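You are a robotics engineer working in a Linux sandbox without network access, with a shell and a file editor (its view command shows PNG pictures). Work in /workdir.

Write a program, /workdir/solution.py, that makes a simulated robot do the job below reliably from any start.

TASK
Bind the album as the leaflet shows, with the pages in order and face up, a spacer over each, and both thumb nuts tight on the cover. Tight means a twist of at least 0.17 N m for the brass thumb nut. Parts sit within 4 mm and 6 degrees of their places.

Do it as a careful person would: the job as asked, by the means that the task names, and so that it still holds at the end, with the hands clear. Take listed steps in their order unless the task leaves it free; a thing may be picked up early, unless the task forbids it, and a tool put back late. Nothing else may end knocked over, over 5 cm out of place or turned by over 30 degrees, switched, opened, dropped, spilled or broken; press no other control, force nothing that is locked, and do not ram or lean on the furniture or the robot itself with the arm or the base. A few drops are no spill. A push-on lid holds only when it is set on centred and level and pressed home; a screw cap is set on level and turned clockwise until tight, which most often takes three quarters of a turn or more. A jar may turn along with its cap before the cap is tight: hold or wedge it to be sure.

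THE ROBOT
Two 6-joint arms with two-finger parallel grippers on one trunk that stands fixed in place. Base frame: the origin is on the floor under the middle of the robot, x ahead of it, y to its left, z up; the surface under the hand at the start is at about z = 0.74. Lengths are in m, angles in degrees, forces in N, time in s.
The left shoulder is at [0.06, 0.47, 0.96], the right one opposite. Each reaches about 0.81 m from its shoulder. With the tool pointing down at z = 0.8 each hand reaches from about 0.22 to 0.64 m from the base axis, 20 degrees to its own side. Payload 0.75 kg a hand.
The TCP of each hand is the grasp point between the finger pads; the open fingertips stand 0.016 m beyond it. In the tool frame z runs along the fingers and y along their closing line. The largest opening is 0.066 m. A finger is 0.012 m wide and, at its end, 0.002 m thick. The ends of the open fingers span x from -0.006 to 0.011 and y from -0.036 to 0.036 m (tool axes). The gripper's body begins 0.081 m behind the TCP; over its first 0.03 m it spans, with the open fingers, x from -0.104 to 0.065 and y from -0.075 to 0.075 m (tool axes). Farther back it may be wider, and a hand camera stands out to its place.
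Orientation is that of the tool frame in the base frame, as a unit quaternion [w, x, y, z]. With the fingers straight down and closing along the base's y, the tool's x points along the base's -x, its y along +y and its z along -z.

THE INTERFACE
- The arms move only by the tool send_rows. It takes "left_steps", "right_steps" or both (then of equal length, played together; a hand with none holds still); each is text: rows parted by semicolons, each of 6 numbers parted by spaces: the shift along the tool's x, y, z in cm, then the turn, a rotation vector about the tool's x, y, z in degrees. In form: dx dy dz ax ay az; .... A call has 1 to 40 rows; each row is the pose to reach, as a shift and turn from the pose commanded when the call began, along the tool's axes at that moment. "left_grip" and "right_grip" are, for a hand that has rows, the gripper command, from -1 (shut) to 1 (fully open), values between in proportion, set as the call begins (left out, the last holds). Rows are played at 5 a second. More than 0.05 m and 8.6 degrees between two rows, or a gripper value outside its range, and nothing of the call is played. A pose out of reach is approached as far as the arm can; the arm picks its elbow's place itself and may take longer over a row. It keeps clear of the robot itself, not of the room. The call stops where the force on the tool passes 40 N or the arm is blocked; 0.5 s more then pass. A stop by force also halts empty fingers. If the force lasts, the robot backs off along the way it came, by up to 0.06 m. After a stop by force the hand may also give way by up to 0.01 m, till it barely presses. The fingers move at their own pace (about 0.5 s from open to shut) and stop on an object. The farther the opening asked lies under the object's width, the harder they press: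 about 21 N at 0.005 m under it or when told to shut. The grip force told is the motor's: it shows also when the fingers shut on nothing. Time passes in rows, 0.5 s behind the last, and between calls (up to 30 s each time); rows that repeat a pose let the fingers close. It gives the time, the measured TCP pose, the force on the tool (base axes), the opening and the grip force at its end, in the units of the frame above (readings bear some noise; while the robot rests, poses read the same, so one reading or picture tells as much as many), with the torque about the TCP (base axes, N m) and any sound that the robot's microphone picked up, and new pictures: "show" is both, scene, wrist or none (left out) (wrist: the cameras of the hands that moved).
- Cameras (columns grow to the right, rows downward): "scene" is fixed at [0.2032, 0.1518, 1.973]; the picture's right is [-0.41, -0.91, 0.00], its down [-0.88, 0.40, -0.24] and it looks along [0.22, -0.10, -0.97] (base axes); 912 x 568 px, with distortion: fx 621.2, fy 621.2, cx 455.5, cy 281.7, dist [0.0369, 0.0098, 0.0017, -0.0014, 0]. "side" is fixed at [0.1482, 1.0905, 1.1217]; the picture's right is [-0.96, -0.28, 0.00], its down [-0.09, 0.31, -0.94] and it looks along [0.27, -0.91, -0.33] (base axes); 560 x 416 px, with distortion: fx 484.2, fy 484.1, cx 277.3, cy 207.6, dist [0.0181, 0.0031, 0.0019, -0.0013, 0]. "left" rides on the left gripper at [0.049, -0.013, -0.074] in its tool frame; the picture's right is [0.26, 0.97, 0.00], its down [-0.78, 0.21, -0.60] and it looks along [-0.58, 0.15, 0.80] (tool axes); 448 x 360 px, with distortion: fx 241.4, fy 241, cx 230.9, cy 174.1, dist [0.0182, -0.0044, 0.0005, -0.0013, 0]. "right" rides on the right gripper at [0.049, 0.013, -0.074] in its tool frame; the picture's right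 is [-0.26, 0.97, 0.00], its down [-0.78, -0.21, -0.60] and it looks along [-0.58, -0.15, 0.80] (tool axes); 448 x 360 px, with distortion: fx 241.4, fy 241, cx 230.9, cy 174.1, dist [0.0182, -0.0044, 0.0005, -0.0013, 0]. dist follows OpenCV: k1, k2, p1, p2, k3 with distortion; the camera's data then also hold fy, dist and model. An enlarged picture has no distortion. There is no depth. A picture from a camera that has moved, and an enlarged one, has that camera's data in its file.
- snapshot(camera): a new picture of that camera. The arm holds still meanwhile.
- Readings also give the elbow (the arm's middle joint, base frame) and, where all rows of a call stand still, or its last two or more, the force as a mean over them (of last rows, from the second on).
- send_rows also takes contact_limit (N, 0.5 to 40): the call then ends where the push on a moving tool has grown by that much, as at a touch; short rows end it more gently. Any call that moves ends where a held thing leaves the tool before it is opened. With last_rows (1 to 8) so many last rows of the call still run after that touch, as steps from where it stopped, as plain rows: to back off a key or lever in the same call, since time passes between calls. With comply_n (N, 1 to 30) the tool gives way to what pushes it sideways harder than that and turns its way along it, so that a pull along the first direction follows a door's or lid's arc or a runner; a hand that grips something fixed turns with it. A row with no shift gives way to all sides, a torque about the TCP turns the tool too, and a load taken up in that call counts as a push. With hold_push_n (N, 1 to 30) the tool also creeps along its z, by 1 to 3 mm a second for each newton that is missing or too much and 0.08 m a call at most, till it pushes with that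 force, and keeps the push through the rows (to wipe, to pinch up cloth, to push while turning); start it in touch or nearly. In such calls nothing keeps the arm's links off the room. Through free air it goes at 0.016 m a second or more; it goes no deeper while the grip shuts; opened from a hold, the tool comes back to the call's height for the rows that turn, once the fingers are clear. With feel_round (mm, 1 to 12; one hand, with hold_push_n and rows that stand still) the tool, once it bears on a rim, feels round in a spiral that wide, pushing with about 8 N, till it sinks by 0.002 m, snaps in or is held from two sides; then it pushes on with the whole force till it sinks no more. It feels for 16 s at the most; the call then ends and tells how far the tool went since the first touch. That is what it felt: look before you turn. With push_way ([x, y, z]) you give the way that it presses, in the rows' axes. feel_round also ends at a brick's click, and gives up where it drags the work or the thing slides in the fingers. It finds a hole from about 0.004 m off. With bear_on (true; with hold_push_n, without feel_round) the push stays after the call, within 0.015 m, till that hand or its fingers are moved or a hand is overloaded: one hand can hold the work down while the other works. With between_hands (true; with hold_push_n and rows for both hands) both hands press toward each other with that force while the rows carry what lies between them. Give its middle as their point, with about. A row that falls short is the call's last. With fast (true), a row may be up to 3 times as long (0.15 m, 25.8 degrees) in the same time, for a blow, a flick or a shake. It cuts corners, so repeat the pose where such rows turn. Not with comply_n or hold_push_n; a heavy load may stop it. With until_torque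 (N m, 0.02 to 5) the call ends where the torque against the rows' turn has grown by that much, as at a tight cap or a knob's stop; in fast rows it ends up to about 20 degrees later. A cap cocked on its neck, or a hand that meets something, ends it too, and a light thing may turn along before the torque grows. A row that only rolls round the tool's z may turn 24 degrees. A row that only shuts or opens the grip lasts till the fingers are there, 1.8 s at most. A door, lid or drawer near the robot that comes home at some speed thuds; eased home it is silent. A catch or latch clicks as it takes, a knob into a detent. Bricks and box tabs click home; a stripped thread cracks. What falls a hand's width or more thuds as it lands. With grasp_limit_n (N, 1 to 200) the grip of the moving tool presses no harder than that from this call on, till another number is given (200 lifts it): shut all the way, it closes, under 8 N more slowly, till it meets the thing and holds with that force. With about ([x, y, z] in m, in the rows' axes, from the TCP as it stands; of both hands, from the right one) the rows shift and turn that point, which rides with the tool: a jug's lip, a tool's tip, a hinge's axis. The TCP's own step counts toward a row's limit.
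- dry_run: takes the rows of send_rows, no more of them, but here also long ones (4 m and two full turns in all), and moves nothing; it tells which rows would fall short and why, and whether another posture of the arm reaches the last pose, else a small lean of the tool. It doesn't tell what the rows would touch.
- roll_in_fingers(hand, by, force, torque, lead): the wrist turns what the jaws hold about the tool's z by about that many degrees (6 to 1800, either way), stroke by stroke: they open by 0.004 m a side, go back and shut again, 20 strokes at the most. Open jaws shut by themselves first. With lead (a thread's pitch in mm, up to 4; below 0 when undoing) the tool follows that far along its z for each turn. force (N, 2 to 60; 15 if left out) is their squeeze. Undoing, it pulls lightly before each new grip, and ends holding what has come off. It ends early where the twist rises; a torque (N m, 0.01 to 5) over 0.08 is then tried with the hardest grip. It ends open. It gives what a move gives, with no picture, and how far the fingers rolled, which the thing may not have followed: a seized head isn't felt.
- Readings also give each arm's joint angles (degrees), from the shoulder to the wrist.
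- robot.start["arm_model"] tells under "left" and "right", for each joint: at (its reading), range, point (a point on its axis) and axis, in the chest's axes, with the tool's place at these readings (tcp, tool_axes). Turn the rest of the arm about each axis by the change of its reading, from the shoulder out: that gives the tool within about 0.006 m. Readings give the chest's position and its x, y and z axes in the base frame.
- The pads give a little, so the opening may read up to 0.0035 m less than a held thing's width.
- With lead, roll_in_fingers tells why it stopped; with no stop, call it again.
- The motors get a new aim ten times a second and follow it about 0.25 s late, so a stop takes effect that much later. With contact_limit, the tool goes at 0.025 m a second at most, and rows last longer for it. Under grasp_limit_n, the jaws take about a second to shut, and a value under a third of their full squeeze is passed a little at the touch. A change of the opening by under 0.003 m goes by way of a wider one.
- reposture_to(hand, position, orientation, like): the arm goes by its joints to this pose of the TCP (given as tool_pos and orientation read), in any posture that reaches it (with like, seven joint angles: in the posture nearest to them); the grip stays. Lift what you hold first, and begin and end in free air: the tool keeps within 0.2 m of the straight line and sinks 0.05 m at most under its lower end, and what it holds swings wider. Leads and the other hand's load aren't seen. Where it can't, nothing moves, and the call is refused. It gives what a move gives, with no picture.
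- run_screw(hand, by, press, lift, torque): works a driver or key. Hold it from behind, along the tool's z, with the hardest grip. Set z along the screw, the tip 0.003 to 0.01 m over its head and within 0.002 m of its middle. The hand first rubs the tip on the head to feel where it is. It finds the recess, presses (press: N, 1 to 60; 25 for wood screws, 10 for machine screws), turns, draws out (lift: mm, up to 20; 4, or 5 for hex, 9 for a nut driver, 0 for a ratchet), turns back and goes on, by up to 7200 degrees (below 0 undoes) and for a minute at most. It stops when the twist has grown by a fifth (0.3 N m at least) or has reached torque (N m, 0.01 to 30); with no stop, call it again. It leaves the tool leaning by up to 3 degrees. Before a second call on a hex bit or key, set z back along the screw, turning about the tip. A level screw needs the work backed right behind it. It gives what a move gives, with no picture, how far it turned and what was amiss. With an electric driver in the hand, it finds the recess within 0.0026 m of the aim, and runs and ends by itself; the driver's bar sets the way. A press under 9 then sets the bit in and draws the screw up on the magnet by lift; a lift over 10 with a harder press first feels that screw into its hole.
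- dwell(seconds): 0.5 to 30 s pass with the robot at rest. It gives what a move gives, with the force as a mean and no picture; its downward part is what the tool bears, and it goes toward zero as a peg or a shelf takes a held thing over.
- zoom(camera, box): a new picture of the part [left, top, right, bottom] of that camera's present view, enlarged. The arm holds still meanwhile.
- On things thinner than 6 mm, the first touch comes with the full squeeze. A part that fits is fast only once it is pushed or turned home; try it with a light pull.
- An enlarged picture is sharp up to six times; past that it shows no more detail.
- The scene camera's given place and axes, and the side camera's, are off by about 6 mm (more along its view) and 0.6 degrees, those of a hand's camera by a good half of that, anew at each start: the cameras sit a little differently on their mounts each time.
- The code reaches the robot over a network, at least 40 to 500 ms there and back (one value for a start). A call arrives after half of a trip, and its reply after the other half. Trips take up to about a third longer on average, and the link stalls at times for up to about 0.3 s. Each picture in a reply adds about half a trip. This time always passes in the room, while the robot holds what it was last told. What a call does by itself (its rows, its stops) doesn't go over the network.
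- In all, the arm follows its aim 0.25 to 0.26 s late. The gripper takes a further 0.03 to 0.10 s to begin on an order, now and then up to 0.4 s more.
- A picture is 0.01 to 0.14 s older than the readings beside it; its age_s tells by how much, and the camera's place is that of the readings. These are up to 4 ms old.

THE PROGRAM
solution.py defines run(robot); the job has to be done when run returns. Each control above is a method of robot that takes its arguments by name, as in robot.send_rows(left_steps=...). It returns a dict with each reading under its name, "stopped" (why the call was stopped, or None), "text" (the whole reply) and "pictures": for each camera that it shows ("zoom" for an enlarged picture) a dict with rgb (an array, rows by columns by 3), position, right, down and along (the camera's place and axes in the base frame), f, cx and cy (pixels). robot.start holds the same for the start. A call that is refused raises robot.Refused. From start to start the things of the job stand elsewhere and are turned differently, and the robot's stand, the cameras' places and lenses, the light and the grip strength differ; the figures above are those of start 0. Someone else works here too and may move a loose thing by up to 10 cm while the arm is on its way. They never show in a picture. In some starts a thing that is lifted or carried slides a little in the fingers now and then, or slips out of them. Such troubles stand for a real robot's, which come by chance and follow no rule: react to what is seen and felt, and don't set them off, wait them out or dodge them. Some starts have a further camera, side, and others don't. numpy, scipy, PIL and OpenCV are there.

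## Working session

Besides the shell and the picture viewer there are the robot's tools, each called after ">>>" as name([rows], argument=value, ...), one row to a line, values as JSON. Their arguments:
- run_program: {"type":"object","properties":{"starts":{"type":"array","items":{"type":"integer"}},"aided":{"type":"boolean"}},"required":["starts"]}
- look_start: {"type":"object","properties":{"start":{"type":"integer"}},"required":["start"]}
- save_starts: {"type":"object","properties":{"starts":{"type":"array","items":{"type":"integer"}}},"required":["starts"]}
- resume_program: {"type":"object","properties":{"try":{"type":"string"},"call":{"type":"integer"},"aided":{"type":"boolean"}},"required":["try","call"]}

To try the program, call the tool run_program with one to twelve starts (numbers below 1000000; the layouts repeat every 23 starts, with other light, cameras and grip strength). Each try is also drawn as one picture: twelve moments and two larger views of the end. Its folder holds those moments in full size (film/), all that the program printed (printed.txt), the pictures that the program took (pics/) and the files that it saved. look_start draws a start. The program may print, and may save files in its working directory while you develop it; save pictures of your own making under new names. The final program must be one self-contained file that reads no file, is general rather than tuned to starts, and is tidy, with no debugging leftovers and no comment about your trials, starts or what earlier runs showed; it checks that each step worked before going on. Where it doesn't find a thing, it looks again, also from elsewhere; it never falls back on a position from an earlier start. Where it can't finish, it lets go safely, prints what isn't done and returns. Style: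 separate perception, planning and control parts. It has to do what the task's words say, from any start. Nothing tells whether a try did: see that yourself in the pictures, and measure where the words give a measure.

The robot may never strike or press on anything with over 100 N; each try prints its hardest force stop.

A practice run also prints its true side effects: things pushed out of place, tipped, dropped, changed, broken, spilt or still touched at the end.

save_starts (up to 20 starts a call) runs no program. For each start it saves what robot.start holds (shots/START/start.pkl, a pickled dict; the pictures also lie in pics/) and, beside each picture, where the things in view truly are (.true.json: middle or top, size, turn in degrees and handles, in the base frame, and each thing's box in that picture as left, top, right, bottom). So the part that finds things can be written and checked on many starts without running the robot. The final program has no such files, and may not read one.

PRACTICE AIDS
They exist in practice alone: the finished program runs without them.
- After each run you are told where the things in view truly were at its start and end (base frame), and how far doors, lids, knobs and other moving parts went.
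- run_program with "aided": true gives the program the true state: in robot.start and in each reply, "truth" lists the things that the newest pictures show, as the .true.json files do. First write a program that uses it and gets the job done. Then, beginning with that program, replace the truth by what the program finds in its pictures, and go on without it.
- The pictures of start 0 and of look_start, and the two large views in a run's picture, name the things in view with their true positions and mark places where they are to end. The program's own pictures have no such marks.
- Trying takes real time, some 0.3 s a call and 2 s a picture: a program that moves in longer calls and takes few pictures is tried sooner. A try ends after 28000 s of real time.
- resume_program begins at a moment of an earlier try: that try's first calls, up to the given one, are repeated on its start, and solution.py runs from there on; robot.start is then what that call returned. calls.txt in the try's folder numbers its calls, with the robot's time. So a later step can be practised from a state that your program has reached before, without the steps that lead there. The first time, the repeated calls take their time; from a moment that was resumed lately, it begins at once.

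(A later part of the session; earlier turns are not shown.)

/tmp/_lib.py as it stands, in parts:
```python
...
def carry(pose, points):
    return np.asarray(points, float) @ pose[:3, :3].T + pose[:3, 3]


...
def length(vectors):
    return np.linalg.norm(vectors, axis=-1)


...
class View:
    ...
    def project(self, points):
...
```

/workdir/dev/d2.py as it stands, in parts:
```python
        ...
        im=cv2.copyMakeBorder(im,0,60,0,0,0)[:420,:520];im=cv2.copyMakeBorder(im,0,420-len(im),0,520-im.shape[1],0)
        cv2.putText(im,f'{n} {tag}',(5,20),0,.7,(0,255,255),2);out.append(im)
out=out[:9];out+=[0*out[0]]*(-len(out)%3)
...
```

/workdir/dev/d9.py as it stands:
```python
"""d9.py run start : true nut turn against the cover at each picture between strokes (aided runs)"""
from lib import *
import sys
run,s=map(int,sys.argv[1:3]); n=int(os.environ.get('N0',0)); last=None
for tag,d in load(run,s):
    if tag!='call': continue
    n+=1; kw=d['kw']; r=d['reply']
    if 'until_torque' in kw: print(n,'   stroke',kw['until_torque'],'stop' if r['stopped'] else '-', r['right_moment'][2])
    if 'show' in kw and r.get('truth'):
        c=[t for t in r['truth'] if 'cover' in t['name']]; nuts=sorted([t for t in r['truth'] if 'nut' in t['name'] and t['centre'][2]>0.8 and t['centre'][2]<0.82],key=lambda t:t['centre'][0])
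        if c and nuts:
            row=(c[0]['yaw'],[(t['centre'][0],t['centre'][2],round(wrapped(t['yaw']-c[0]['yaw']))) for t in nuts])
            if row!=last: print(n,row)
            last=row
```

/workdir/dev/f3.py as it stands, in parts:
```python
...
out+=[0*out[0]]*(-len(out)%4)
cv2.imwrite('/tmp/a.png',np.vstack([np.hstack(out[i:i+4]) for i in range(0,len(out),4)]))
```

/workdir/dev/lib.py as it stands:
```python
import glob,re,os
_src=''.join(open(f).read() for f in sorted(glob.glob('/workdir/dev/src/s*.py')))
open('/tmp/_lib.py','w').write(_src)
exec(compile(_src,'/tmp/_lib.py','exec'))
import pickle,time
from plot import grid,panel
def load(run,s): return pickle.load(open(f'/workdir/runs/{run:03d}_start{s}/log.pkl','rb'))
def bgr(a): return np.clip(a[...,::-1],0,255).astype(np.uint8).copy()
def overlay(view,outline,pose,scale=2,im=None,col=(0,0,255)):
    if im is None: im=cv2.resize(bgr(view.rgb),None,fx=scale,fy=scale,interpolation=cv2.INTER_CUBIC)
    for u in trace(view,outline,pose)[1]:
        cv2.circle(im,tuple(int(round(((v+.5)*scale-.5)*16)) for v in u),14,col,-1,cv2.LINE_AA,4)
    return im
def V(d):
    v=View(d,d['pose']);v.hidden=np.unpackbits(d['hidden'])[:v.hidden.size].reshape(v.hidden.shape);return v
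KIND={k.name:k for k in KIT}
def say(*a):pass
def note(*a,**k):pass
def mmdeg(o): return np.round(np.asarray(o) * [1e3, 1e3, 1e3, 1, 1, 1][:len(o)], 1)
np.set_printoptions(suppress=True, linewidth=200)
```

>>> run_program(starts=[15,17,18,19,20,21,22,13], aided=true)

```text
start 15: the program ran to its end; ended at 1447 s after 621 calls; force stops 0; side effects: none; picture: runs/041_start15/film.png
truly, at the start (base frame, m): album back middle [0.49, 0.082, 0.777], turned -85.0 degrees; orange album page middle [0.429, 0.304, 0.745], turned 87.0 degrees; album spacer middle [0.625, 0.069, 0.744], turned 160.0 degrees; green album page middle [0.356, -0.095, 0.745], turned 164.0 degrees; album spacer middle [0.518, -0.127, 0.744], turned -61.0 degrees; purple album page middle [0.59, 0.532, 0.745], turned -102.0 degrees; album spacer middle [0.632, -0.141, 0.744], turned 32.0 degrees; yellow album page middle [0.363, 0.503, 0.745], turned -84.0 degrees; album spacer middle [0.564, -0.359, 0.744], turned -89.0 degrees; pink album page middle [0.599, 0.328, 0.745], turned -176.0 degrees; album spacer middle [0.552, -0.292, 0.744], turned -76.0 degrees; album cover middle [0.366, -0.32, 0.747], turned -77.0 degrees; brass thumb nut middle [0.595, -0.027, 0.746], turned -153.0 degrees; brass thumb nut middle [0.619, 0.191, 0.746], turned -113.0 degrees
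truly, at the end (base frame, m): album back middle [0.393, -0.279, 0.777], turned -86.0 degrees; orange album page middle [0.394, -0.285, 0.75], turned -86.0 degrees; album spacer middle [0.388, -0.217, 0.795], turned -87.0 degrees; green album page middle [0.392, -0.285, 0.761], turned -86.0 degrees; album spacer middle [0.389, -0.217, 0.773], turned 95.0 degrees; purple album page middle [0.393, -0.285, 0.772], turned -86.0 degrees; album spacer middle [0.388, -0.217, 0.784], turned -86.0 degrees; yellow album page middle [0.393, -0.286, 0.783], turned -86.0 degrees; album spacer middle [0.389, -0.217, 0.762], turned 94.0 degrees; pink album page middle [0.392, -0.286, 0.794], turned -87.0 degrees; album spacer middle [0.389, -0.217, 0.751], turned 94.0 degrees; album cover middle [0.392, -0.279, 0.807], turned -87.0 degrees; brass thumb nut middle [0.357, -0.219, 0.811], turned 110.0 degrees; brass thumb nut middle [0.421, -0.215, 0.811], turned 155.0 degrees
While threading the spacer: the fingers missed the spacer
The album is bound.

start 17: the program ran to its end; ended at 1537 s after 655 calls; force stops 0; side effects: none; picture: runs/041_start17/film.png
truly, at the start (base frame, m): album back middle [0.558, 0.073, 0.777], turned -106.0 degrees; orange album page middle [0.304, 0.219, 0.745], turned -87.0 degrees; album spacer middle [0.6, -0.329, 0.744], turned 104.0 degrees; green album page middle [0.308, -0.149, 0.745], turned -90.0 degrees; album spacer middle [0.626, -0.087, 0.744], turned 41.0 degrees; purple album page middle [0.554, 0.469, 0.745], turned 148.0 degrees; album spacer middle [0.439, -0.103, 0.744], turned 104.0 degrees; yellow album page middle [0.291, 0.47, 0.745], turned -94.0 degrees; album spacer middle [0.42,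 0.129, 0.744], turned -27.0 degrees; pink album page middle [0.551, 0.274, 0.745], turned -3.0 degrees; album spacer middle [0.551, -0.191, 0.744], turned 78.0 degrees; album cover middle [0.338, -0.34, 0.747], turned -100.0 degrees; brass thumb nut middle [0.278, 0.044, 0.746], turned 136.0 degrees; brass thumb nut middle [0.41, 0.288, 0.746], turned -89.0 degrees
truly, at the end (base frame, m): album back middle [0.438, -0.253, 0.777], turned -61.0 degrees; orange album page middle [0.443, -0.258, 0.75], turned -60.0 degrees; album spacer middle [0.408, -0.199, 0.773], turned -61.0 degrees; green album page middle [0.441, -0.259, 0.761], turned -61.0 degrees; album spacer middle [0.408, -0.199, 0.784], turned -61.0 degrees; purple album page middle [0.441, -0.258, 0.772], turned -61.0 degrees; album spacer middle [0.408, -0.199, 0.751], turned -62.0 degrees; yellow album page middle [0.442, -0.259, 0.783], turned -61.0 degrees; album spacer middle [0.408, -0.199, 0.795], turned 119.0 degrees; pink album page middle [0.44, -0.259, 0.794], turned -62.0 degrees; album spacer middle [0.408, -0.199, 0.762], turned -61.0 degrees; album cover middle [0.438, -0.253, 0.807], turned -61.0 degrees; brass thumb nut middle [0.38, -0.214, 0.811], turned 151.0 degrees; brass thumb nut middle [0.436, -0.183, 0.811], turned -122.0 degrees
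While setting out the back: the left arm fell short
While threading the spacer: the fingers missed the spacer
The album is bound.

start 18: the program ran to its end; ended at 853 s after 364 calls; force stops 0; side effects: none; picture: runs/041_start18/film.png
truly, at the start (base frame, m): album back middle [0.459, -0.017, 0.777], turned -91.0 degrees; orange album page middle [0.376, 0.169, 0.745], turned -96.0 degrees; album spacer middle [0.534, -0.151, 0.744], turned -91.0 degrees; green album page middle [0.348, -0.235, 0.745], turned -95.0 degrees; album spacer middle [0.6, -0.493, 0.744], turned -100.0 degrees; purple album page middle [0.672, 0.403, 0.745], turned -22.0 degrees; album spacer middle [0.727, -0.244, 0.744], turned -179.0 degrees; yellow album page middle [0.351, 0.369, 0.745], turned 76.0 degrees; album spacer middle [0.547, -0.39, 0.744], turned -80.0 degrees; pink album page middle [0.526, 0.215, 0.745], turned -102.0 degrees; album spacer middle [0.583, -0.292, 0.744], turned 60.0 degrees; album cover middle [0.358, -0.457, 0.747], turned 102.0 degrees; brass thumb nut middle [0.299, -0.071, 0.746], turned 11.0 degrees; brass thumb nut middle [0.49, -0.225, 0.746], turned -144.0 degrees
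truly, at the end (base frame, m): album back middle [0.377, -0.242, 0.777], turned -85.0 degrees; orange album page middle [0.378, -0.248, 0.75], turned -85.0 degrees; album spacer middle [0.371, -0.18, 0.784], turned 95.0 degrees; green album page middle [0.377, -0.248, 0.761], turned -85.0 degrees; album spacer middle [0.371, -0.18, 0.762], turned 95.0 degrees; purple album page middle [0.377, -0.248, 0.772], turned -86.0 degrees; album spacer middle [0.727, -0.244, 0.744], turned -179.0 degrees; yellow album page middle [0.377, -0.249, 0.783], turned -85.0 degrees; album spacer middle [0.371, -0.18, 0.751], turned 95.0 degrees; pink album page middle [0.377, -0.248, 0.793], turned -85.0 degrees; album spacer middle [0.372, -0.18, 0.773], turned -85.0 degrees; album cover middle [0.358, -0.457, 0.747], turned 102.0 degrees; brass thumb nut middle [0.299, -0.071, 0.746], turned 11.0 degrees; brass thumb nut middle [0.49, -0.225, 0.746], turned -144.0 degrees
While threading the spacer: no spacer can be reached
While threading the spacer: no spacer can be reached
While threading the spacer: no spacer can be reached
While threading the spacer: no spacer can be reached
While threading the spacer: no spacer can be reached
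While threading the spacer: no spacer can be reached
Not done: threading the spacer, threading the cover, fastening a nut, fastening a nut, checking a nut, checking a nut

start 19: the program ran to its end; ended at 1358 s after 608 calls; force stops 0; side effects: none; picture: runs/041_start19/film.png
truly, at the start (base frame, m): album back middle [0.512, 0.068, 0.777], turned 79.0 degrees; orange album page middle [0.296, 0.256, 0.745], turned -86.0 degrees; album spacer middle [0.503, -0.076, 0.744], turned -96.0 degrees; green album page middle [0.309, -0.167, 0.745], turned -89.0 degrees; album spacer middle [0.461, -0.14, 0.744], turned -102.0 degrees; purple album page middle [0.559, 0.51, 0.745], turned -102.0 degrees; album spacer middle [0.591, -0.385, 0.744], turned 110.0 degrees; yellow album page middle [0.306, 0.554, 0.745], turned 74.0 degrees; album spacer middle [0.486, -0.26, 0.744], turned -93.0 degrees; pink album page middle [0.508, 0.284, 0.745], turned -94.0 degrees; album spacer middle [0.472, -0.322, 0.744], turned -90.0 degrees; album cover middle [0.325, -0.357, 0.747], turned -76.0 degrees; brass thumb nut middle [0.385, 0.025, 0.746], turned -127.0 degrees; brass thumb nut middle [0.414, -0.045, 0.746], turned 177.0 degrees
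truly, at the end (base frame, m): album back middle [0.477, -0.293, 0.777], turned -66.0 degrees; orange album page middle [0.48, -0.298, 0.75], turned -66.0 degrees; album spacer middle [0.451, -0.235, 0.762], turned 114.0 degrees; green album page middle [0.48, -0.298, 0.761], turned -66.0 degrees; album spacer middle [0.452, -0.235, 0.751], turned 114.0 degrees; purple album page middle [0.479, -0.299, 0.772], turned -66.0 degrees; album spacer middle [0.451, -0.236, 0.795], turned -66.0 degrees; yellow album page middle [0.479, -0.299, 0.783], turned -66.0 degrees; album spacer middle [0.451, -0.235, 0.784], turned -66.0 degrees; pink album page middle [0.479, -0.299, 0.794], turned -66.0 degrees; album spacer middle [0.452, -0.236, 0.773], turned 114.0 degrees; album cover middle [0.477, -0.292, 0.807], turned -66.0 degrees; brass thumb nut middle [0.481, -0.223, 0.811], turned 128.0 degrees; brass thumb nut middle [0.422, -0.249, 0.811], turned 131.0 degrees
The album is bound.

start 20: the program ran to its end; ended at 1431 s after 587 calls; force stops 0; side effects: none; picture: runs/041_start20/film.png
truly, at the start (base frame, m): album back middle [0.537, 0.092, 0.777], turned 179.0 degrees; orange album page middle [0.306, 0.253, 0.745], turned -85.0 degrees; album spacer middle [0.647, -0.167, 0.744], turned -72.0 degrees; green album page middle [0.301, -0.088, 0.745], turned -96.0 degrees; album spacer middle [0.523, -0.093, 0.744], turned -63.0 degrees; purple album page middle [0.523, 0.51, 0.745], turned -55.0 degrees; album spacer middle [0.443, -0.222, 0.744], turned 88.0 degrees; yellow album page middle [0.322, 0.449, 0.745], turned -94.0 degrees; album spacer middle [0.561, -0.443, 0.744], turned 22.0 degrees; pink album page middle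 [0.473, 0.273, 0.745], turned -86.0 degrees; album spacer middle [0.427, -0.316, 0.744], turned -18.0 degrees; album cover middle [0.292, -0.336, 0.747], turned -91.0 degrees; brass thumb nut middle [0.575, 0.235, 0.746], turned -16.0 degrees; brass thumb nut middle [0.435, -0.045, 0.746], turned -173.0 degrees
truly, at the end (base frame, m): album back middle [0.314, -0.268, 0.777], turned -86.0 degrees; orange album page middle [0.315, -0.274, 0.75], turned -86.0 degrees; album spacer middle [0.31, -0.205, 0.795], turned 93.0 degrees; green album page middle [0.314, -0.274, 0.761], turned -86.0 degrees; album spacer middle [0.309, -0.206, 0.784], turned 93.0 degrees; purple album page middle [0.314, -0.274, 0.772], turned -86.0 degrees; album spacer middle [0.31, -0.206, 0.762], turned -86.0 degrees; yellow album page middle [0.313, -0.274, 0.783], turned -87.0 degrees; album spacer middle [0.31, -0.205, 0.751], turned -86.0 degrees; pink album page middle [0.313, -0.274, 0.794], turned -87.0 degrees; album spacer middle [0.31, -0.205, 0.773], turned 93.0 degrees; album cover middle [0.314, -0.267, 0.807], turned -86.0 degrees; brass thumb nut middle [0.342, -0.203, 0.811], turned -124.0 degrees; brass thumb nut middle [0.278, -0.208, 0.811], turned 97.0 degrees
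The album is bound.

start 21: the program ran to its end; ended at 2580 s after 1087 calls; force stops 0; side effects: none; picture: runs/041_start21/film.png
truly, at the start (base frame, m): album back middle [0.428, 0.137, 0.777], turned -92.0 degrees; orange album page middle [0.255, 0.282, 0.745], turned -87.0 degrees; album spacer middle [0.409, -0.001, 0.744], turned 50.0 degrees; green album page middle [0.243, -0.107, 0.745], turned -94.0 degrees; album spacer middle [0.362, -0.157, 0.744], turned -9.0 degrees; purple album page middle [0.486, 0.513, 0.745], turned -90.0 degrees; album spacer middle [0.494, -0.058, 0.744], turned -171.0 degrees; yellow album page middle [0.262, 0.51, 0.745], turned -104.0 degrees; album spacer middle [0.567, -0.208, 0.744], turned 112.0 degrees; pink album page middle [0.417, 0.319, 0.745], turned -92.0 degrees; album spacer middle [0.525, -0.325, 0.744], turned -87.0 degrees; album cover middle [0.328, -0.322, 0.747], turned -102.0 degrees; brass thumb nut middle [0.296, 0.121, 0.746], turned 82.0 degrees; brass thumb nut middle [0.535, 0.032, 0.746], turned -109.0 degrees; album leaflet middle [0.712, 0.215, 0.873], turned -76.0 degrees
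truly, at the end (base frame, m): album back middle [0.347, -0.326, 0.777], turned -85.0 degrees; orange album page middle [0.347, -0.333, 0.75], turned -86.0 degrees; album spacer middle [0.342, -0.264, 0.784], turned -86.0 degrees; green album page middle [0.347, -0.333, 0.761], turned -86.0 degrees; album spacer middle [0.342, -0.265, 0.762], turned 94.0 degrees; purple album page middle [0.347, -0.333, 0.772], turned -86.0 degrees; album spacer middle [0.341, -0.264, 0.795], turned 94.0 degrees; yellow album page middle [0.347, -0.333, 0.783], turned -86.0 degrees; album spacer middle [0.343, -0.264, 0.773], turned -86.0 degrees; pink album page middle [0.347, -0.333, 0.794], turned -86.0 degrees; album spacer middle [0.341, -0.264, 0.751], turned 94.0 degrees; album cover middle [0.346, -0.326, 0.807], turned -86.0 degrees; brass thumb nut middle [0.31, -0.267, 0.811], turned 31.0 degrees; brass thumb nut middle [0.374, -0.262, 0.811], turned -24.0 degrees
While fastening a nut: the left arm was stopped in row 9 (left hand): the held thing left the tool; the commanded pose is now the measured one
While fastening a nut: the nut is not on its post
While fastening a nut: the nut does not get tight
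While fastening a nut: the nut does not get tight
While fastening a nut: the nut does not get tight
While fastening a nut: the nut does not get tight
Not done: fastening a nut, checking a nut, checking a nut

start 22: the program ran to its end; ended at 1604 s after 655 calls; force stops 0; side effects: none; picture: runs/041_start22/film.png
truly, at the start (base frame, m): album back middle [0.432, 0.03, 0.777], turned -90.0 degrees; orange album page middle [0.302, 0.216, 0.745], turned -86.0 degrees; album spacer middle [0.565, -0.034, 0.744], turned 3.0 degrees; green album page middle [0.318, -0.142, 0.745], turned -171.0 degrees; album spacer middle [0.565, -0.188, 0.744], turned -111.0 degrees; purple album page middle [0.517, 0.524, 0.745], turned -97.0 degrees; album spacer middle [0.399, -0.249, 0.744], turned -80.0 degrees; yellow album page middle [0.319, 0.494, 0.745], turned 91.0 degrees; album spacer middle [0.562, -0.27, 0.744], turned -95.0 degrees; pink album page middle [0.503, 0.274, 0.745], turned -39.0 degrees; album spacer middle [0.522, -0.386, 0.744], turned -11.0 degrees; album cover middle [0.305, -0.372, 0.747], turned -88.0 degrees; brass thumb nut middle [0.33, 0.013, 0.746], turned 42.0 degrees; brass thumb nut middle [0.442, -0.116, 0.746], turned -20.0 degrees
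truly, at the end (base frame, m): album back middle [0.413, -0.292, 0.777], turned -80.0 degrees; orange album page middle [0.415, -0.298, 0.75], turned -80.0 degrees; album spacer middle [0.402, -0.231, 0.795], turned -80.0 degrees; green album page middle [0.413, -0.298, 0.761], turned -81.0 degrees; album spacer middle [0.402, -0.231, 0.784], turned 100.0 degrees; purple album page middle [0.414, -0.298, 0.772], turned -80.0 degrees; album spacer middle [0.401, -0.231, 0.762], turned -80.0 degrees; yellow album page middle [0.414, -0.298, 0.783], turned -80.0 degrees; album spacer middle [0.401, -0.231, 0.773], turned 100.0 degrees; pink album page middle [0.415, -0.298, 0.794], turned -80.0 degrees; album spacer middle [0.402, -0.231, 0.751], turned 100.0 degrees; album cover middle [0.412, -0.292, 0.807], turned -80.0 degrees; brass thumb nut middle [0.433, -0.225, 0.811], turned -116.0 degrees; brass thumb nut middle [0.37, -0.237, 0.811], turned -36.0 degrees
While setting out the back: the right arm was stopped in row 8 (right hand): the held thing left the tool; the commanded pose is now the measured one
While checking a nut: the nut is not on its post
The album is bound.

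start 13: the program ran to its end; ended at 1792 s after 715 calls; force stops 0; side effects: none; picture: runs/041_start13/film.png
truly, at the start (base frame, m): album back middle [0.426, 0.175, 0.777], turned -78.0 degrees; orange album page middle [0.299, 0.373, 0.745], turned -83.0 degrees; album spacer middle [0.58, -0.107, 0.744], turned -105.0 degrees; green album page middle [0.321, -0.018, 0.745], turned -89.0 degrees; album spacer middle [0.546, -0.046, 0.744], turned -93.0 degrees; purple album page middle [0.48, 0.599, 0.745], turned 90.0 degrees; album spacer middle [0.231, 0.012, 0.744], turned 178.0 degrees; yellow album page middle [0.297, 0.59, 0.745], turned -92.0 degrees; album spacer middle [0.586, 0.093, 0.744], turned -93.0 degrees; pink album page middle [0.475, 0.379, 0.745], turned 20.0 degrees; album spacer middle [0.462, -0.249, 0.744], turned 10.0 degrees; album cover middle [0.3, -0.341, 0.747], turned -79.0 degrees; brass thumb nut middle [0.578, 0.208, 0.746], turned -54.0 degrees; brass thumb nut middle [0.262, 0.135, 0.746], turned 60.0 degrees
truly, at the end (base frame, m): album back middle [0.44, -0.287, 0.777], turned -67.0 degrees; orange album page middle [0.444, -0.293, 0.75], turned -66.0 degrees; album spacer middle [0.416, -0.229, 0.773], turned 113.0 degrees; green album page middle [0.442, -0.293, 0.761], turned -68.0 degrees; album spacer middle [0.416, -0.23, 0.784], turned 113.0 degrees; purple album page middle [0.441, -0.293, 0.772], turned -68.0 degrees; album spacer middle [0.416, -0.23, 0.762], turned 113.0 degrees; yellow album page middle [0.444, -0.293, 0.783], turned -67.0 degrees; album spacer middle [0.416, -0.23, 0.795], turned 113.0 degrees; pink album page middle [0.442, -0.292, 0.794], turned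 -67.0 degrees; album spacer middle [0.416, -0.23, 0.751], turned 113.0 degrees; album cover middle [0.439, -0.287, 0.807], turned -67.0 degrees; brass thumb nut middle [0.445, -0.217, 0.811], turned -81.0 degrees; brass thumb nut middle [0.386, -0.242, 0.811], turned 43.0 degrees
The album is bound.
```

```bash
cd /workdir; f=runs/041_start21/say.txt; grep -n "TROUBLE\|CHECKPOINT fast\|find lost" $f | cut -c1-130; grep "stroke" $f | awk '{print $1,$3,$4,$5}' | tr '\n' ';' | cut -c1-1800; cat > /tmp/t.py <<'E'
import sys;sys.path.insert(0,'/workdir/dev')
from lib import *
n=0;last=None
for tag,d in load(41,21):
    if tag=='call':
        n+=1
        t=[(t['centre'],t['tilt']) for t in d['reply'].get('truth') or [] if 'nut' in t['name']]
        if n>430 and t and str(t)!=last and (n<640 or n%7==0): print(n,t)
        last=str(t) if t else last
E
python /tmp/t.py | head -60
```

```text
261:[398] CHECKPOINT fastening a nut
343:[495] CHECKPOINT fastening a nut
352:[505] TROUBLE fastening a nut the left arm was stopped in row 9 (left hand): the held thing left the tool; the commanded pose 
353:[511] find lost nut quality 1.62 [ 68.9  72.7 -47.2  -0.4   0.   11.2] z -0.1 lean 0.0
389:[550] TROUBLE fastening a nut the nut is not on its post 
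488:[685] TROUBLE fastening a nut the nut does not get tight 
579:[815] TROUBLE fastening a nut the nut does not get tight 
672:[946] TROUBLE fastening a nut the nut does not get tight 
775:[1083] TROUBLE fastening a nut the nut does not get tight 
[429] 0.12 False 198;[437] 0.12 False 299;[445] 0.12 False 299;[453] 0.12 False 298;[461] 0.12 False 298;[469] 0.12 False 299;[477] 0.12 False 299;[486] 0.12 True 194;[494] 0.24 True 11;[547] 0.12 False 203;[564] 0.12 False 298;[571] 0.12 False 299;[579] 0.12 False 300;[587] 0.12 False 299;[595] 0.12 False 298;[603] 0.12 False 299;[611] 0.12 False 299;[619] 0.12 False 298;[627] 0.12 False 299;[635] 0.12 False 298;[643] 0.12 False 299;[651] 0.12 False 299;[659] 0.12 False 299;[667] 0.12 False 299;[675] 0.12 False 298;[683] 0.12 False 299;[698] 0.12 False 299;[705] 0.12 False 300;[713] 0.12 False 298;[721] 0.12 False 299;[728] 0.12 False 299;[737] 0.12 False 298;[744] 0.12 False 299;[752] 0.12 False 299;[760] 0.12 False 298;[767] 0.12 False 299;[775] 0.12 False 298;[783] 0.12 False 299;[791] 0.12 False 299;[798] 0.12 False 299;[806] 0.12 False 298;[813] 0.12 False 299;[829] 0.12 False 298;[836] 0.12 False 299;[844] 0.12 False 299;[852] 0.12 False 299;[860] 0.12 False 299;[868] 0.12 False 299;[876] 0.12 False 299;[884] 0.12 False 300;[892] 0.12 False 300;[900] 0.12 False 299;[907] 0.12 False 299;[915] 0.12 False 299;[922] 0.12 False 300;[930] 0.12 False 299;[937] 0.12 False 298;[944] 0.12 False 299;[959] 0.12 False 299;[967] 0.12 False 299;[975] 0.12 False 299;[983] 0.12 False 299;[991] 0.12 False 299;[999] 0.12 False 299;[1007] 0.12 False 299;[1015] 0.12 False 299;[1023] 0.12 False 298;[1031] 0.12 False 299;[1039] 0.12 False 299;[1047] 0.12 False 298;[1055] 0.12 False 300;[1063] 0.12 False 298;[1071] 0.12 False 298;[1081] 0.12 False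 298;
435 [([0.348, -0.248, 0.815], 0), ([0.535, 0.032, 0.746], 0)]
437 [([0.347, -0.249, 0.814], 0), ([0.535, 0.032, 0.746], 0)]
443 [([0.347, -0.248, 0.814], 0), ([0.535, 0.032, 0.746], 0)]
445 [([0.346, -0.249, 0.814], 0), ([0.535, 0.032, 0.746], 0)]
451 [([0.346, -0.248, 0.814], 0), ([0.535, 0.032, 0.746], 0)]
453 [([0.345, -0.248, 0.813], 0), ([0.535, 0.032, 0.746], 0)]
461 [([0.344, -0.248, 0.812], 0), ([0.535, 0.032, 0.746], 0)]
469 [([0.343, -0.249, 0.812], 0), ([0.535, 0.032, 0.746], 0)]
477 [([0.342, -0.249, 0.811], 0), ([0.535, 0.032, 0.746], 0)]
484 [([0.342, -0.25, 0.811], 0), ([0.535, 0.032, 0.746], 0)]
486 [([0.341, -0.25, 0.811], 0), ([0.535, 0.032, 0.746], 0)]
504 [([0.341, -0.25, 0.811], 0), ([0.539, 0.032, 0.746], 3)]
505 [([0.341, -0.25, 0.811], 0), ([0.515, 0.055, 0.746], 180)]
519 [([0.341, -0.25, 0.811], 0), ([0.517, 0.055, 0.746], 179)]
520 [([0.341, -0.25, 0.811], 0), ([0.283, -0.012, 0.764], 179)]
521 [([0.341, -0.25, 0.811], 0), ([0.284, -0.013, 0.746], 179)]
533 [([0.341, -0.25, 0.811], 0), ([0.285, -0.014, 0.746], 180)]
534 [([0.341, -0.25, 0.811], 0), ([0.405, -0.247, 0.854], 180)]
535 [([0.341, -0.25, 0.811], 0), ([0.405, -0.247, 0.858], 180)]
537 [([0.341, -0.25, 0.811], 0), ([0.404, -0.248, 0.829], 180)]
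539 [([0.341, -0.25, 0.811], 0), ([0.405, -0.248, 0.826], 180)]
540 [([0.341, -0.25, 0.811], 0), ([0.403, -0.249, 0.825], 180)]
541 [([0.341, -0.25, 0.811], 0), ([0.406, -0.248, 0.827], 180)]
542 [([0.341, -0.25, 0.811], 0), ([0.405, -0.249, 0.826], 180)]
543 [([0.341, -0.25, 0.811], 0), ([0.405, -0.248, 0.826], 179)]
544 [([0.341, -0.25, 0.811], 0), ([0.405, -0.247, 0.819], 180)]
546 [([0.341, -0.25, 0.811], 0), ([0.404, -0.248, 0.817], 180)]
547 [([0.339, -0.251, 0.811], 0), ([0.402, -0.248, 0.814], 179)]
549 [([0.339, -0.251, 0.811], 0), ([0.402, -0.248, 0.811], 180)]
563 [([0.339, -0.251, 0.811], 0), ([0.403, -0.248, 0.811], 180)]
564 [([0.338, -0.251, 0.811], 0), ([0.402, -0.247, 0.811], 180)]
569 [([0.338, -0.251, 0.811], 0), ([0.402, -0.248, 0.811], 180)]
580 [([0.338, -0.252, 0.811], 0), ([0.401, -0.248, 0.811], 180)]
585 [([0.337, -0.252, 0.811], 0), ([0.401, -0.248, 0.811], 180)]
588 [([0.337, -0.252, 0.811], 0), ([0.4, -0.248, 0.811], 180)]
589 [([0.337, -0.252, 0.811], 0), ([0.401, -0.248, 0.811], 180)]
594 [([0.337, -0.252, 0.811], 0), ([0.4, -0.248, 0.811], 180)]
601 [([0.337, -0.252, 0.811], 0), ([0.401, -0.249, 0.811], 180)]
603 [([0.336, -0.252, 0.811], 0), ([0.4, -0.249, 0.811], 180)]
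611 [([0.336, -0.253, 0.811], 0), ([0.399, -0.249, 0.811], 180)]
617 [([0.336, -0.253, 0.811], 0), ([0.4, -0.249, 0.811], 179)]
618 [([0.336, -0.253, 0.811], 0), ([0.4, -0.249, 0.811], 180)]
625 [([0.336, -0.253, 0.811], 0), ([0.4, -0.25, 0.811], 180)]
627 [([0.334, -0.254, 0.811], 0), ([0.398, -0.25, 0.811], 180)]
634 [([0.334, -0.253, 0.811], 0), ([0.398, -0.25, 0.811], 180)]
651 [([0.334, -0.254, 0.811], 0), ([0.398, -0.25, 0.811], 180)]
728 [([0.329, -0.255, 0.811], 0), ([0.393, -0.251, 0.811], 180)]
791 [([0.327, -0.257, 0.811], 0), ([0.39, -0.253, 0.811], 180)]
798 [([0.326, -0.257, 0.811], 0), ([0.39, -0.253, 0.811], 180)]
868 [([0.323, -0.258, 0.811], 0), ([0.386, -0.254, 0.811], 180)]
917 [([0.32, -0.26, 0.811], 0), ([0.384, -0.256, 0.811], 180)]
938 [([0.319, -0.261, 0.811], 0), ([0.382, -0.257, 0.811], 180)]
959 [([0.318, -0.261, 0.811], 0), ([0.381, -0.257, 0.811], 180)]
1015 [([0.314, -0.264, 0.811], 0), ([0.378, -0.259, 0.811], 180)]
1057 [([0.311, -0.265, 0.811], 0), ([0.375, -0.26, 0.811], 180)]
1071 [([0.31, -0.265, 0.811], 0), ([0.374, -0.259, 0.811], 180)]
```

```bash
cd /workdir/dev; sed -n 352,392p ../runs/041_start21/say.txt | cut -c1-150 | grep -v settle; cat > /tmp/t.py <<'E'
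import sys;sys.path.insert(0,'/workdir/dev')
from lib import *
out=[];n=0
for tag,d in load(41,21):
    if tag=='call': n+=1;continue
    if tag in('look','nut') and (tag=='nut' or d['kind']=='nut') and (n in range(514,545) or n in range(405,425)):
        v=V(d['view']);m=carry(d['pose'],[0,0,.008]);u=v.project(m);r=int(.022*v.focal[0]/length(v.eye-m));sc=130/r
        im=cv2.resize(bgr(v.rgb),None,fx=sc,fy=sc,interpolation=cv2.INTER_CUBIC);im=cv2.getRectSubPix(im,(260,260),tuple(map(float,u*sc)))
        cv2.putText(im,f"{n} {tag}",(5,20),0,.6,(0,255,255),2);out.append(im)
out=out[:18];out+=[0*out[0]]*(-len(out)%6)
cv2.imwrite('/tmp/a.png',np.vstack([np.hstack(out[i:i+6]) for i in range(0,len(out),6)]))
E
python /tmp/t.py
```

```text
[505] TROUBLE fastening a nut the left arm was stopped in row 9 (left hand): the held thing left the tool; the commanded pose is now the measured one 
[511] find lost nut quality 1.62 [ 68.9  72.7 -47.2  -0.4   0.   11.2] z -0.1 lean 0.0
[513] map album 0.80 [ 1.9  0.7  0.9  0.   0.  -0.4]
[513] map 1 of 1 []
[513] move nut left tilt -10  [0.517 0.054] -> (array([ 0.28, -0.02]), -30)
[515] look left nut grid True quality 1.67 moved [-2.7 -6.7 -0.1  0.  -0.   0.1] err [-2.  -1.9  3.5  5.1]
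[516] look left nut grid True quality 1.59 moved [-0.4 -0.9 -0.2  0.  -0.  -0.1] err [-1.7 -1.8  3.7  5. ]
[518] grasp off [ 1.4  0.8  0.6  0.1 -0.   0.1]
[519] closed 0.0213 33.1 off [ 2.6 -0.1  0.6 -0.1 -0.5  0.2]
[521] placed 0.0213 [ 1.1 -0.2  2.4  0.1 -0.1  0.1]
[523] move nut right tilt 0  [ 0.278 -0.024] -> None
[527] look right nut grid True quality 1.69 moved [ 8.7  4.5 -0.1  0.  -0.  -0. ] err [-0.9  1.  -1.   6.9]
[528] look right nut grid True quality 1.45 moved [ 0.1 -0.1 -0.1  0.  -0.  30.1] err [-0.9  0.9 -1.   6.9]
[528] move nut right tilt 0  [ 0.287 -0.02 ] -> None
[529] look right nut grid True quality 1.71 moved [ 0.   0.3 -0.1  0.  -0.   0. ] err [-0.7  0.9 -1.   6.9]
[530] look right nut grid True quality 1.45 moved [ 0.2 -0.3 -0.1  0.  -0.   0. ] err [-1.2  1.1 -0.9  6.9]
[532] grasp off [ 0.7 -0.2  1.5  0.2  0.  -0. ]
[533] closed 0.0224 33.2 off [ 0.7  0.7  1.2  0.4 -0.1 -0. ]
[534] cover share 0.70 [ 0.7  0.9  1.2  0.  -0.2 -0.4]
[536] held nut share 0.87 [ 0.6  1.4 -2.9 -0.   0.  -0. ]
[536] cover share 0.70 [ 0.4 -0.   0.2 -0.1 -0.3 -0. ]
[536] post share 0.93 [0.05 0.17 0.  ]
[536] nut rel [ -0.87  -0.27 108.24  -0.14   0.17  -0.91]
[538] held nut share 0.86 [ 0.   0.1 -0.2  0.  -0.  -0. ]
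[538] cover share 0.63 [-0.5 -0.2  0.9 -0.  -0.1 -0.1]
[538] nut rel [-0.51 -0.11 78.24  0.12 -0.07 -0.13]
[544] plunged [ 0.2  1.  68.4  0.2  0.1 -0.1]
[545] held nut share 0.87 [-0.  0. -0.  0. -0. -0.]
[545] cover share 0.74 [-0.1  0.   0.5  0.1  0.2  0.1]
[545] nut rel [-0.93  0.29 67.87 -0.13  0.16 -0.18]
[547] stroke 0.12 False 203 [0.9, 0.5, 3.0] 0.0224 [0.0, 0.09, 0.05] z 76.9 -2.2 -4.8 1.9
[550] regrip share 0.50 [ 1.2 -1.3 -0. ]
[550] TROUBLE fastening a nut the nut is not on its post 
[555] map album 0.74 [-0.9 -0.6 -1.9  0.   0.   0.6]
[555] map 0 of 0 []
[556] cover share 0.77 [-1.7 -0.2 -1.5  0.  -0.2  0.6]
```

View /tmp/a.png

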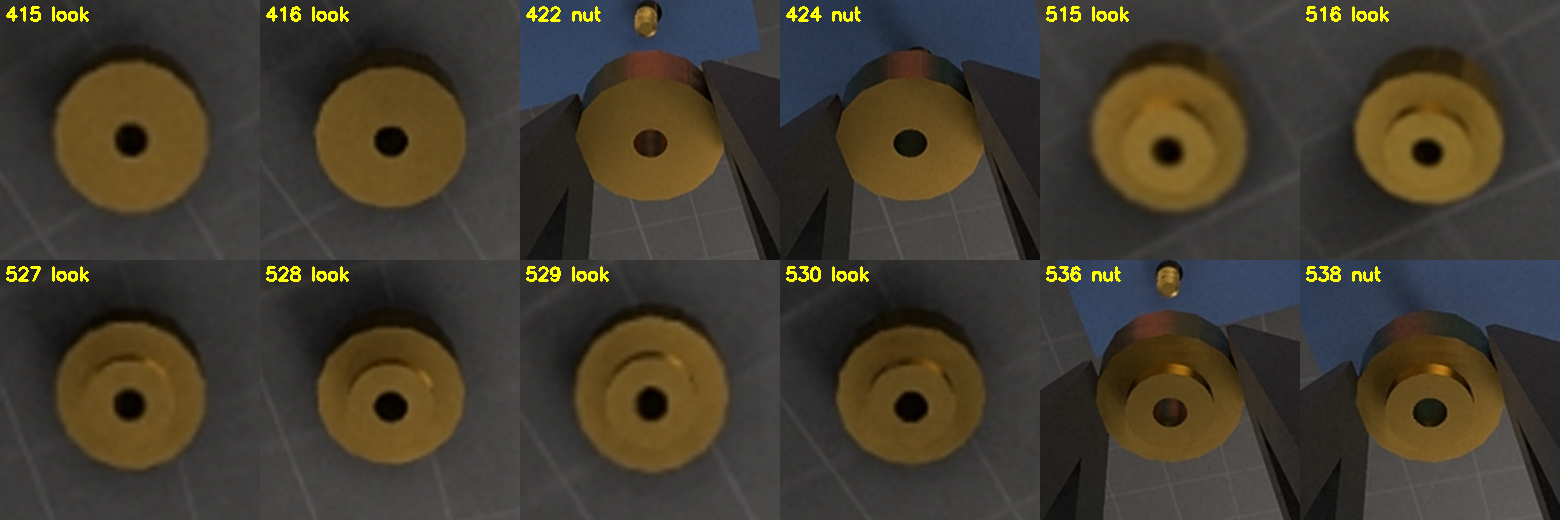

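```bash
cd /workdir; for s in 15 17; do grep -B7 -A16 "fingers missed the spacer" runs/041_start$s/say.txt | grep -v "CHECK\|sight\|settle\|post" | cut -c1-170; echo; done; grep -B6 -A3 "fell short" runs/041_start17/say.txt | cut -c1-170; grep -B8 -A2 "not on its post" runs/041_start22/say.txt | cut -c1-170; grep -h "rough" runs/041*/say.txt runs/039*/say.txt | cut -c1-120
```

```text
[257] map album 0.84 [-2.5  0.5  0.   0.   0.  -0.3]
[257] map 6 of 6 []
[257] move spacer right tilt 33 rough [ 0.635 -0.14 ] -> (array([ 0.372, -0.13 ]), -75)
[259] look right spacer grid True quality 1.57 moved [-7.3 -0.9  0.2  0.  -0.  -0.2] err [ 1.9 -4.7  0.   4.3]
[260] look right spacer grid True quality 1.56 moved [ 0.2 -0.6  0.1  0.  -0.   0.1] err [ 1.2 -4.8 -0.1  4.4]
[262] grasp off [-1.   2.2  2.2  0.2  0.   0.4]
[263] closed 0.0 25.6 off [ 3.4  4.8  8.2  0.5 -1.   0.9]
[263] TROUBLE threading the spacer the fingers missed the spacer 
[269] map album 0.84 [-3.2  0.4  0.   0.   0.  -0.3]
[269] map 6 of 6 []
[269] move spacer right tilt 26 rough [ 0.637 -0.144] -> (array([ 0.357, -0.11 ]), -45)
[271] look right spacer grid True quality 1.85 moved [-5.8 -0.1  0.   0.1 -0.   0.1] err [-0.1 -4.3  0.3  4.7]
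[272] look right spacer grid True quality 1.82 moved [ 0.1 -0.6  0.1  0.  -0.   0. ] err [ 0.1 -4.4  0.2  4.7]
[274] grasp off [ 0.   1.1  0.5  0.1 -0.1  0.3]
[275] closed 0.0209 33.5 off [ 0.5  1.   1.1 -0.   0.1  0.3]
[277] placed 0.0209 [ 0.5 -1.3 -0.8 -0.2  0.1  0. ]
[279] move spacer right tilt 0  [ 0.352 -0.108] -> None
[280] look right spacer grid True quality 1.86 moved [-3.6 -6.4  0.2 -0.  -0.   2.2] err [ 0.2 -2.6 -0.6  6.3]
[281] look right spacer grid True quality 1.85 moved [ 0.5 -0.9  0.2 -0.1  0.  -0.1] err [ 0.4 -2.4 -0.4  6.5]
[283] grasp off [0.3 0.1 0.3 0.1 0.  0.1]
[284] closed 0.0209 32.9 off [ 1.1 -0.2  0.1  0.1 -0.2  0.1]

[294] map album 0.89 [-2.9 -0.4  0.   0.   0.   0. ]
[294] map 6 of 6 []
[294] move spacer right tilt -40 rough [ 0.628 -0.091] -> (array([ 0.32 , -0.156]), 0)
[296] look right spacer grid True quality 1.78 moved [-1.6 12.3  0.1  0.1 -0.  -0. ] err [-3.3  5.   2.7 -4.9]
[297] look right spacer grid True quality 1.74 moved [-0.4 -0.3 -0.  -0.   0.  -0. ] err [-3.9  5.2  2.6 -4.7]
[299] grasp off [-0.7  1.2  0.8  0.   0.   0.2]
[300] closed 0.0 26.4 off [ 3.4  3.   8.3  0.3 -0.9  0.2]
[300] TROUBLE threading the spacer the fingers missed the spacer 
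[306] map album 0.89 [-3.2 -0.2  0.   0.   0.   0. ]
[306] map 6 of 6 []
[306] move spacer right tilt 33 rough [ 0.632 -0.089] -> (array([ 0.305, -0.176]), -45)
[308] look right spacer grid True quality 1.72 moved [-1.5 11.1  0.1  0.  -0.   0.2] err [-3.2  5.1  2.  -4.7]
[309] look right spacer grid True quality 1.60 moved [-0.5 -0.5  0.1  0.   0.   0.1] err [-3.2  5.1  1.6 -4.5]
[311] grasp off [-0.1 -0.6  0.7 -0.2 -0.2  0.1]
[312] closed 0.0214 33.5 off [ 0.   0.5  0.9 -0.1  0.   0.1]
[314] placed 0.0214 [-0.7 -2.1  1.3 -0.4  0.3 -0.1]
[316] move spacer right tilt 0  [ 0.304 -0.172] -> None
[317] look right spacer grid True quality 1.83 moved [-4.5 -3.7  0.2 -0.  -0.   0.9] err [ 0.5  2.3  2.  -6.6]
[318] look right spacer grid True quality 1.84 moved [-1.   0.9  0.1 -0.1  0.  -0. ] err [ 0.9  2.2  1.6 -7.2]
[320] grasp off [ 0.9  0.   0.4  0.   0.  -0.2]
[321] closed 0.0209 33.4 off [ 0.5  0.2  0.2  0.1 -0.1 -0.2]

[29] move back left tilt -18  [0.559 0.07 ] -> (array([ 0.31, -0.14]), -90)
[30] look left back grid True quality 1.67 moved [-0.7 -2.5 -0.2  0.2 -0.1  0.1] err [-3.   1.   3.7  1.8]
[31] look left back grid True quality 1.70 moved [ 0.2 -0.5 -0.4  0.   0.1  0.1] err [-4.   0.9  3.8  1.9]
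[33] grasp off [ 1.2  0.3 -0.  -0.1 -0.1  0. ]
[34] closed 0.0041 33.4 off [ 1.5 -0.  -0.  -0.  -0.2  0. ]
[36] placed 0.0041 [ 1.5 -0.3  4.8 -0.3 -0.2 -0. ]
[38] TROUBLE setting out the back the left arm fell short 
[44] map 14 of 14 []
[44] move back right tilt 0  [ 0.319 -0.193] -> (array([ 0.41, -0.2 ]), -60)
[45] look right back grid True quality 1.76 moved [ 2.3  2.6 -0.1  0.1  0.1 -0. ] err [ 0.6  2.8  2.5 -5.8]
[618]   miss [-0.5  2.5 19.3 -0.1  0.4  0. ]
[619] regrip share 0.94 [-0.2 -0.3  0.3]
[619]   miss [-0.1 -0.4  1.5 -0.3 -0.1 -0. ]
[620] regrip share 0.92 [0.1 0.  0.3]
[620]   miss [-0.4 -0.2 -0.2  0.1 -0.1  0. ]
[622] gripped 0.0218
[624] stroke 0.24 False 64 [1.5, 1.6, 12.3] 0.0214 [0.19, -0.28, 0.21] z 68.9 -0.1 -4.5 6.4
[627] regrip share 0.48 [ 1.8  3.8 -0. ]
[627] TROUBLE checking a nut the nut is not on its post 
[632] map album 0.75 [ 7.   4.5  1.6  0.   0.  -3. ]
[632] map 0 of 0 []
[161] move spacer right tilt 18 rough [0.235 0.014] -> (array([ 0.309, -0.108]), -30)
[259] move spacer right tilt 18 rough [ 0.584 -0.106] -> (array([ 0.339, -0.148]), -45)
[340] move spacer right tilt 18 rough [ 0.551 -0.044] -> (array([ 0.339, -0.148]), -45)
[432] move spacer left tilt -18 rough [0.59  0.095] -> (array([ 0.294, -0.088]), 15)
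[257] move spacer right tilt 33 rough [ 0.635 -0.14 ] -> (array([ 0.372, -0.13 ]), -75)
[269] move spacer right tilt 26 rough [ 0.637 -0.144] -> (array([ 0.357, -0.11 ]), -45)
[347] move spacer left tilt -40 rough [0.629 0.07 ] -> (array([ 0.432, -0.11 ]), -135)
[294] move spacer right tilt -40 rough [ 0.628 -0.091] -> (array([ 0.32 , -0.156]), 0)
[306] move spacer right tilt 33 rough [ 0.632 -0.089] -> (array([ 0.305, -0.176]), -45)
[334] move spacer right tilt -18 rough [ 0.65  -0.169] -> (array([ 0.534, -0.212]), 120)
[384] move spacer right tilt 26 rough [ 0.571 -0.038] -> (array([ 0.313, -0.202]), 135)
[362] move spacer right tilt -18 rough [ 0.628 -0.157] -> (array([ 0.604, -0.46 ]), -90)
[31] move spacer right tilt -26 rough [ 0.59  -0.172] -> (array([ 0.578, -0.014]), 135)
[43] move spacer right tilt -26 rough [ 0.554 -0.104] -> (array([ 0.698, -0.214]), 120)
[138] move spacer right tilt 18 rough [ 0.584 -0.106] -> (array([ 0.339, -0.148]), -45)
[217] move spacer right tilt 18 rough [ 0.55  -0.044] -> (array([ 0.339, -0.148]), -45)
[291] move spacer left tilt -18 rough [0.59  0.095] -> (array([ 0.294, -0.088]), 15)
[314] move spacer right tilt 33 rough [ 0.632 -0.064] -> (array([ 0.372, -0.612]), -105)
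[259] move spacer right tilt 33 rough [ 0.636 -0.085] -> (array([ 0.406, -0.454]), -90)
[224] move spacer right tilt 26 rough [ 0.695 -0.208] -> (array([ 0.432, -0.564]), -90)
[305] move spacer right tilt 33 rough [ 0.753 -0.387] -> (array([ 0.432, -0.564]), -90)
[380] move spacer right tilt -40 rough [ 0.693 -0.126] -> (array([ 0.432, -0.104]), 60)
```

```bash
cd /workdir/dev; grep "stroke 0.24\|True" ../runs/041_start22/say.txt | grep stroke | cut -c1-130; python d9.py 41 22 | tail -12 | cut -c1-200; cat > /tmp/t.py <<'E'
import sys;sys.path.insert(0,'/workdir/dev')
from lib import *
calls=[k for t,k in load(41,17) if t=='call']
for i in range(34,39):
    c=calls[i];r=c['reply'];print(i+1,c['name'],c['kw'].get('left_steps','').split(';')[-1],r['left_tool_pos'],r['left_force'],r['left_joint angles'],r['left_opening'],r['text'].split('\n')[-1][:200])
E
python /tmp/t.py; grep -h "stroke 0.24" ../runs/041*/say.txt ../runs/039*/say.txt | awk '{print $4,$5}' | tr '\n' ';'
```

```text
[519] stroke 0.12 True 216 [4.0, 2.9, 11.5] 0.023 [0.02, -0.05, -0.2] z 70.5 -0.8 -2.6 0.4
[526] stroke 0.24 True 44 [0.3, -0.1, 12.6] 0.0214 [-0.02, -0.09, -0.18] z 70.0 -0.2 -2.7 1.0
[605] stroke 0.12 True 131 [0.9, -0.8, 12.1] 0.0214 [0.02, -0.09, -0.21] z 74.0 -0.2 -4.6 0.5
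[613] stroke 0.24 True 47 [-3.1, -1.4, 11.6] 0.0192 [-0.08, 0.13, 0.01] z 73.9 -0.9 -4.0 2.5
[624] stroke 0.24 False 64 [1.5, 1.6, 12.3] 0.0214 [0.19, -0.28, 0.21] z 68.9 -0.1 -4.5 6.4
[641] stroke 0.24 True 31 [1.7, 0.8, 12.2] 0.0221 [0.02, -0.06, -0.07] z 70.3 -0.2 -3.0 -0.4
[651] stroke 0.24 True 10 [0.2, 0.8, 11.9] 0.0214 [0.04, -0.12, -0.05] z 69.9 -0.2 -1.6 -1.0
590 (-77.0, [(0.368, 0.811, 69), (0.43, 0.812, 77)])
595    stroke 0.12 - 0.13
598 (-77.0, [(0.366, 0.811, 70), (0.429, 0.811, 122)])
605    stroke 0.12 stop -0.21
607 (-77.0, [(0.366, 0.811, 70), (0.428, 0.811, -25)])
613    stroke 0.24 stop 0.01
615 (-77.0, [(0.364, 0.811, 70), (0.427, 0.811, -33)])
624    stroke 0.24 - 0.21
627 (-80.0, [(0.371, 0.811, 44), (0.434, 0.811, -33)])
641    stroke 0.24 stop -0.07
643 (-80.0, [(0.37, 0.811, 44), (0.433, 0.811, -33)])
651    stroke 0.24 stop -0.05
35 send_rows  -21.1020 -32.2765 3.3964 -2.9635 0.9587 -16.5067 [0.2736, -0.14, 0.8015] [1.3, -1.9, 1.8] [72.4, 59.9, 0.0, 43.4, -6.5, 57.9, 13.1] 0.0041 chest axes: [[1.0, 0.0, 0.0], [0.0, 1.0, 0.0], [0.0, 0.0, 1.0]]
36 send_rows  0.7178 0.1185 2.0342 -0.0108 0.0199 -0.2039 [0.2769, -0.1404, 0.7874] [-1.5, 3.8, 8.2] [72.1, 61.1, 0.0, 44.0, -6.6, 55.6, 13.4] 0.0041 chest axes: [[1.0, 0.0, 0.0001], [0.0, 1.0, -0.0001], [-0.0001, 0.0001, 1.0]]
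37 send_rows  0.0000 0.0000 0.0000 0.0000 -0.0000 -0.0000 [0.2763, -0.1388, 0.7792] [-0.6, 2.7, 2.2] [72.1, 61.8, 0.0, 44.0, -6.6, 55.4, 13.5] 0.0353 chest axes: [[1.0, 0.0, 0.0], [0.0, 1.0, 0.0], [0.0, 0.0, 1.0]]
38 send_rows  -2.6189 -0.3677 -5.2244 0.6845 -2.4173 0.4934 [0.2768, -0.1393, 0.8131] [-0.2, 0.2, -3.6] [72.1, 58.9, 0.0, 43.2, -6.5, 58.9, 13.3] 0.0353 chest axes: [[1.0, 0.0, 0.0], [0.0, 1.0, 0.0], [0.0, 0.0, 1.0]]
39 send_rows  0.0000 0.0000 0.0000 0.0000 0.0000 0.0000 [0.2762, -0.1398, 0.8148] [0.4, -1.6, -3.1] [72.2, 58.9, 0.0, 43.0, -6.4, 59.1, 13.2] 0.0443 chest axes: [[1.0, 0.0, 0.0], [0.0, 1.0, 0.0], [0.0, 0.0, 1.0]]
True 24;True 15;True 30;True 17;True 22;True 13;True 19;True 12;True 15;True 16;True 14;True 15;True 6;True 33;False 63;True 27;True 29;True 33;True 27;True 34;True 28;True 11;True 44;True 47;False 64;True 31;True 10;True 13;True 5;True 6;True 5;True 17;True 18;True 27;True 20;True 21;True 27;True 23;True 31;True 42;True 49;True 13;True 7;True 9;True 10;True 7;True 10;
```

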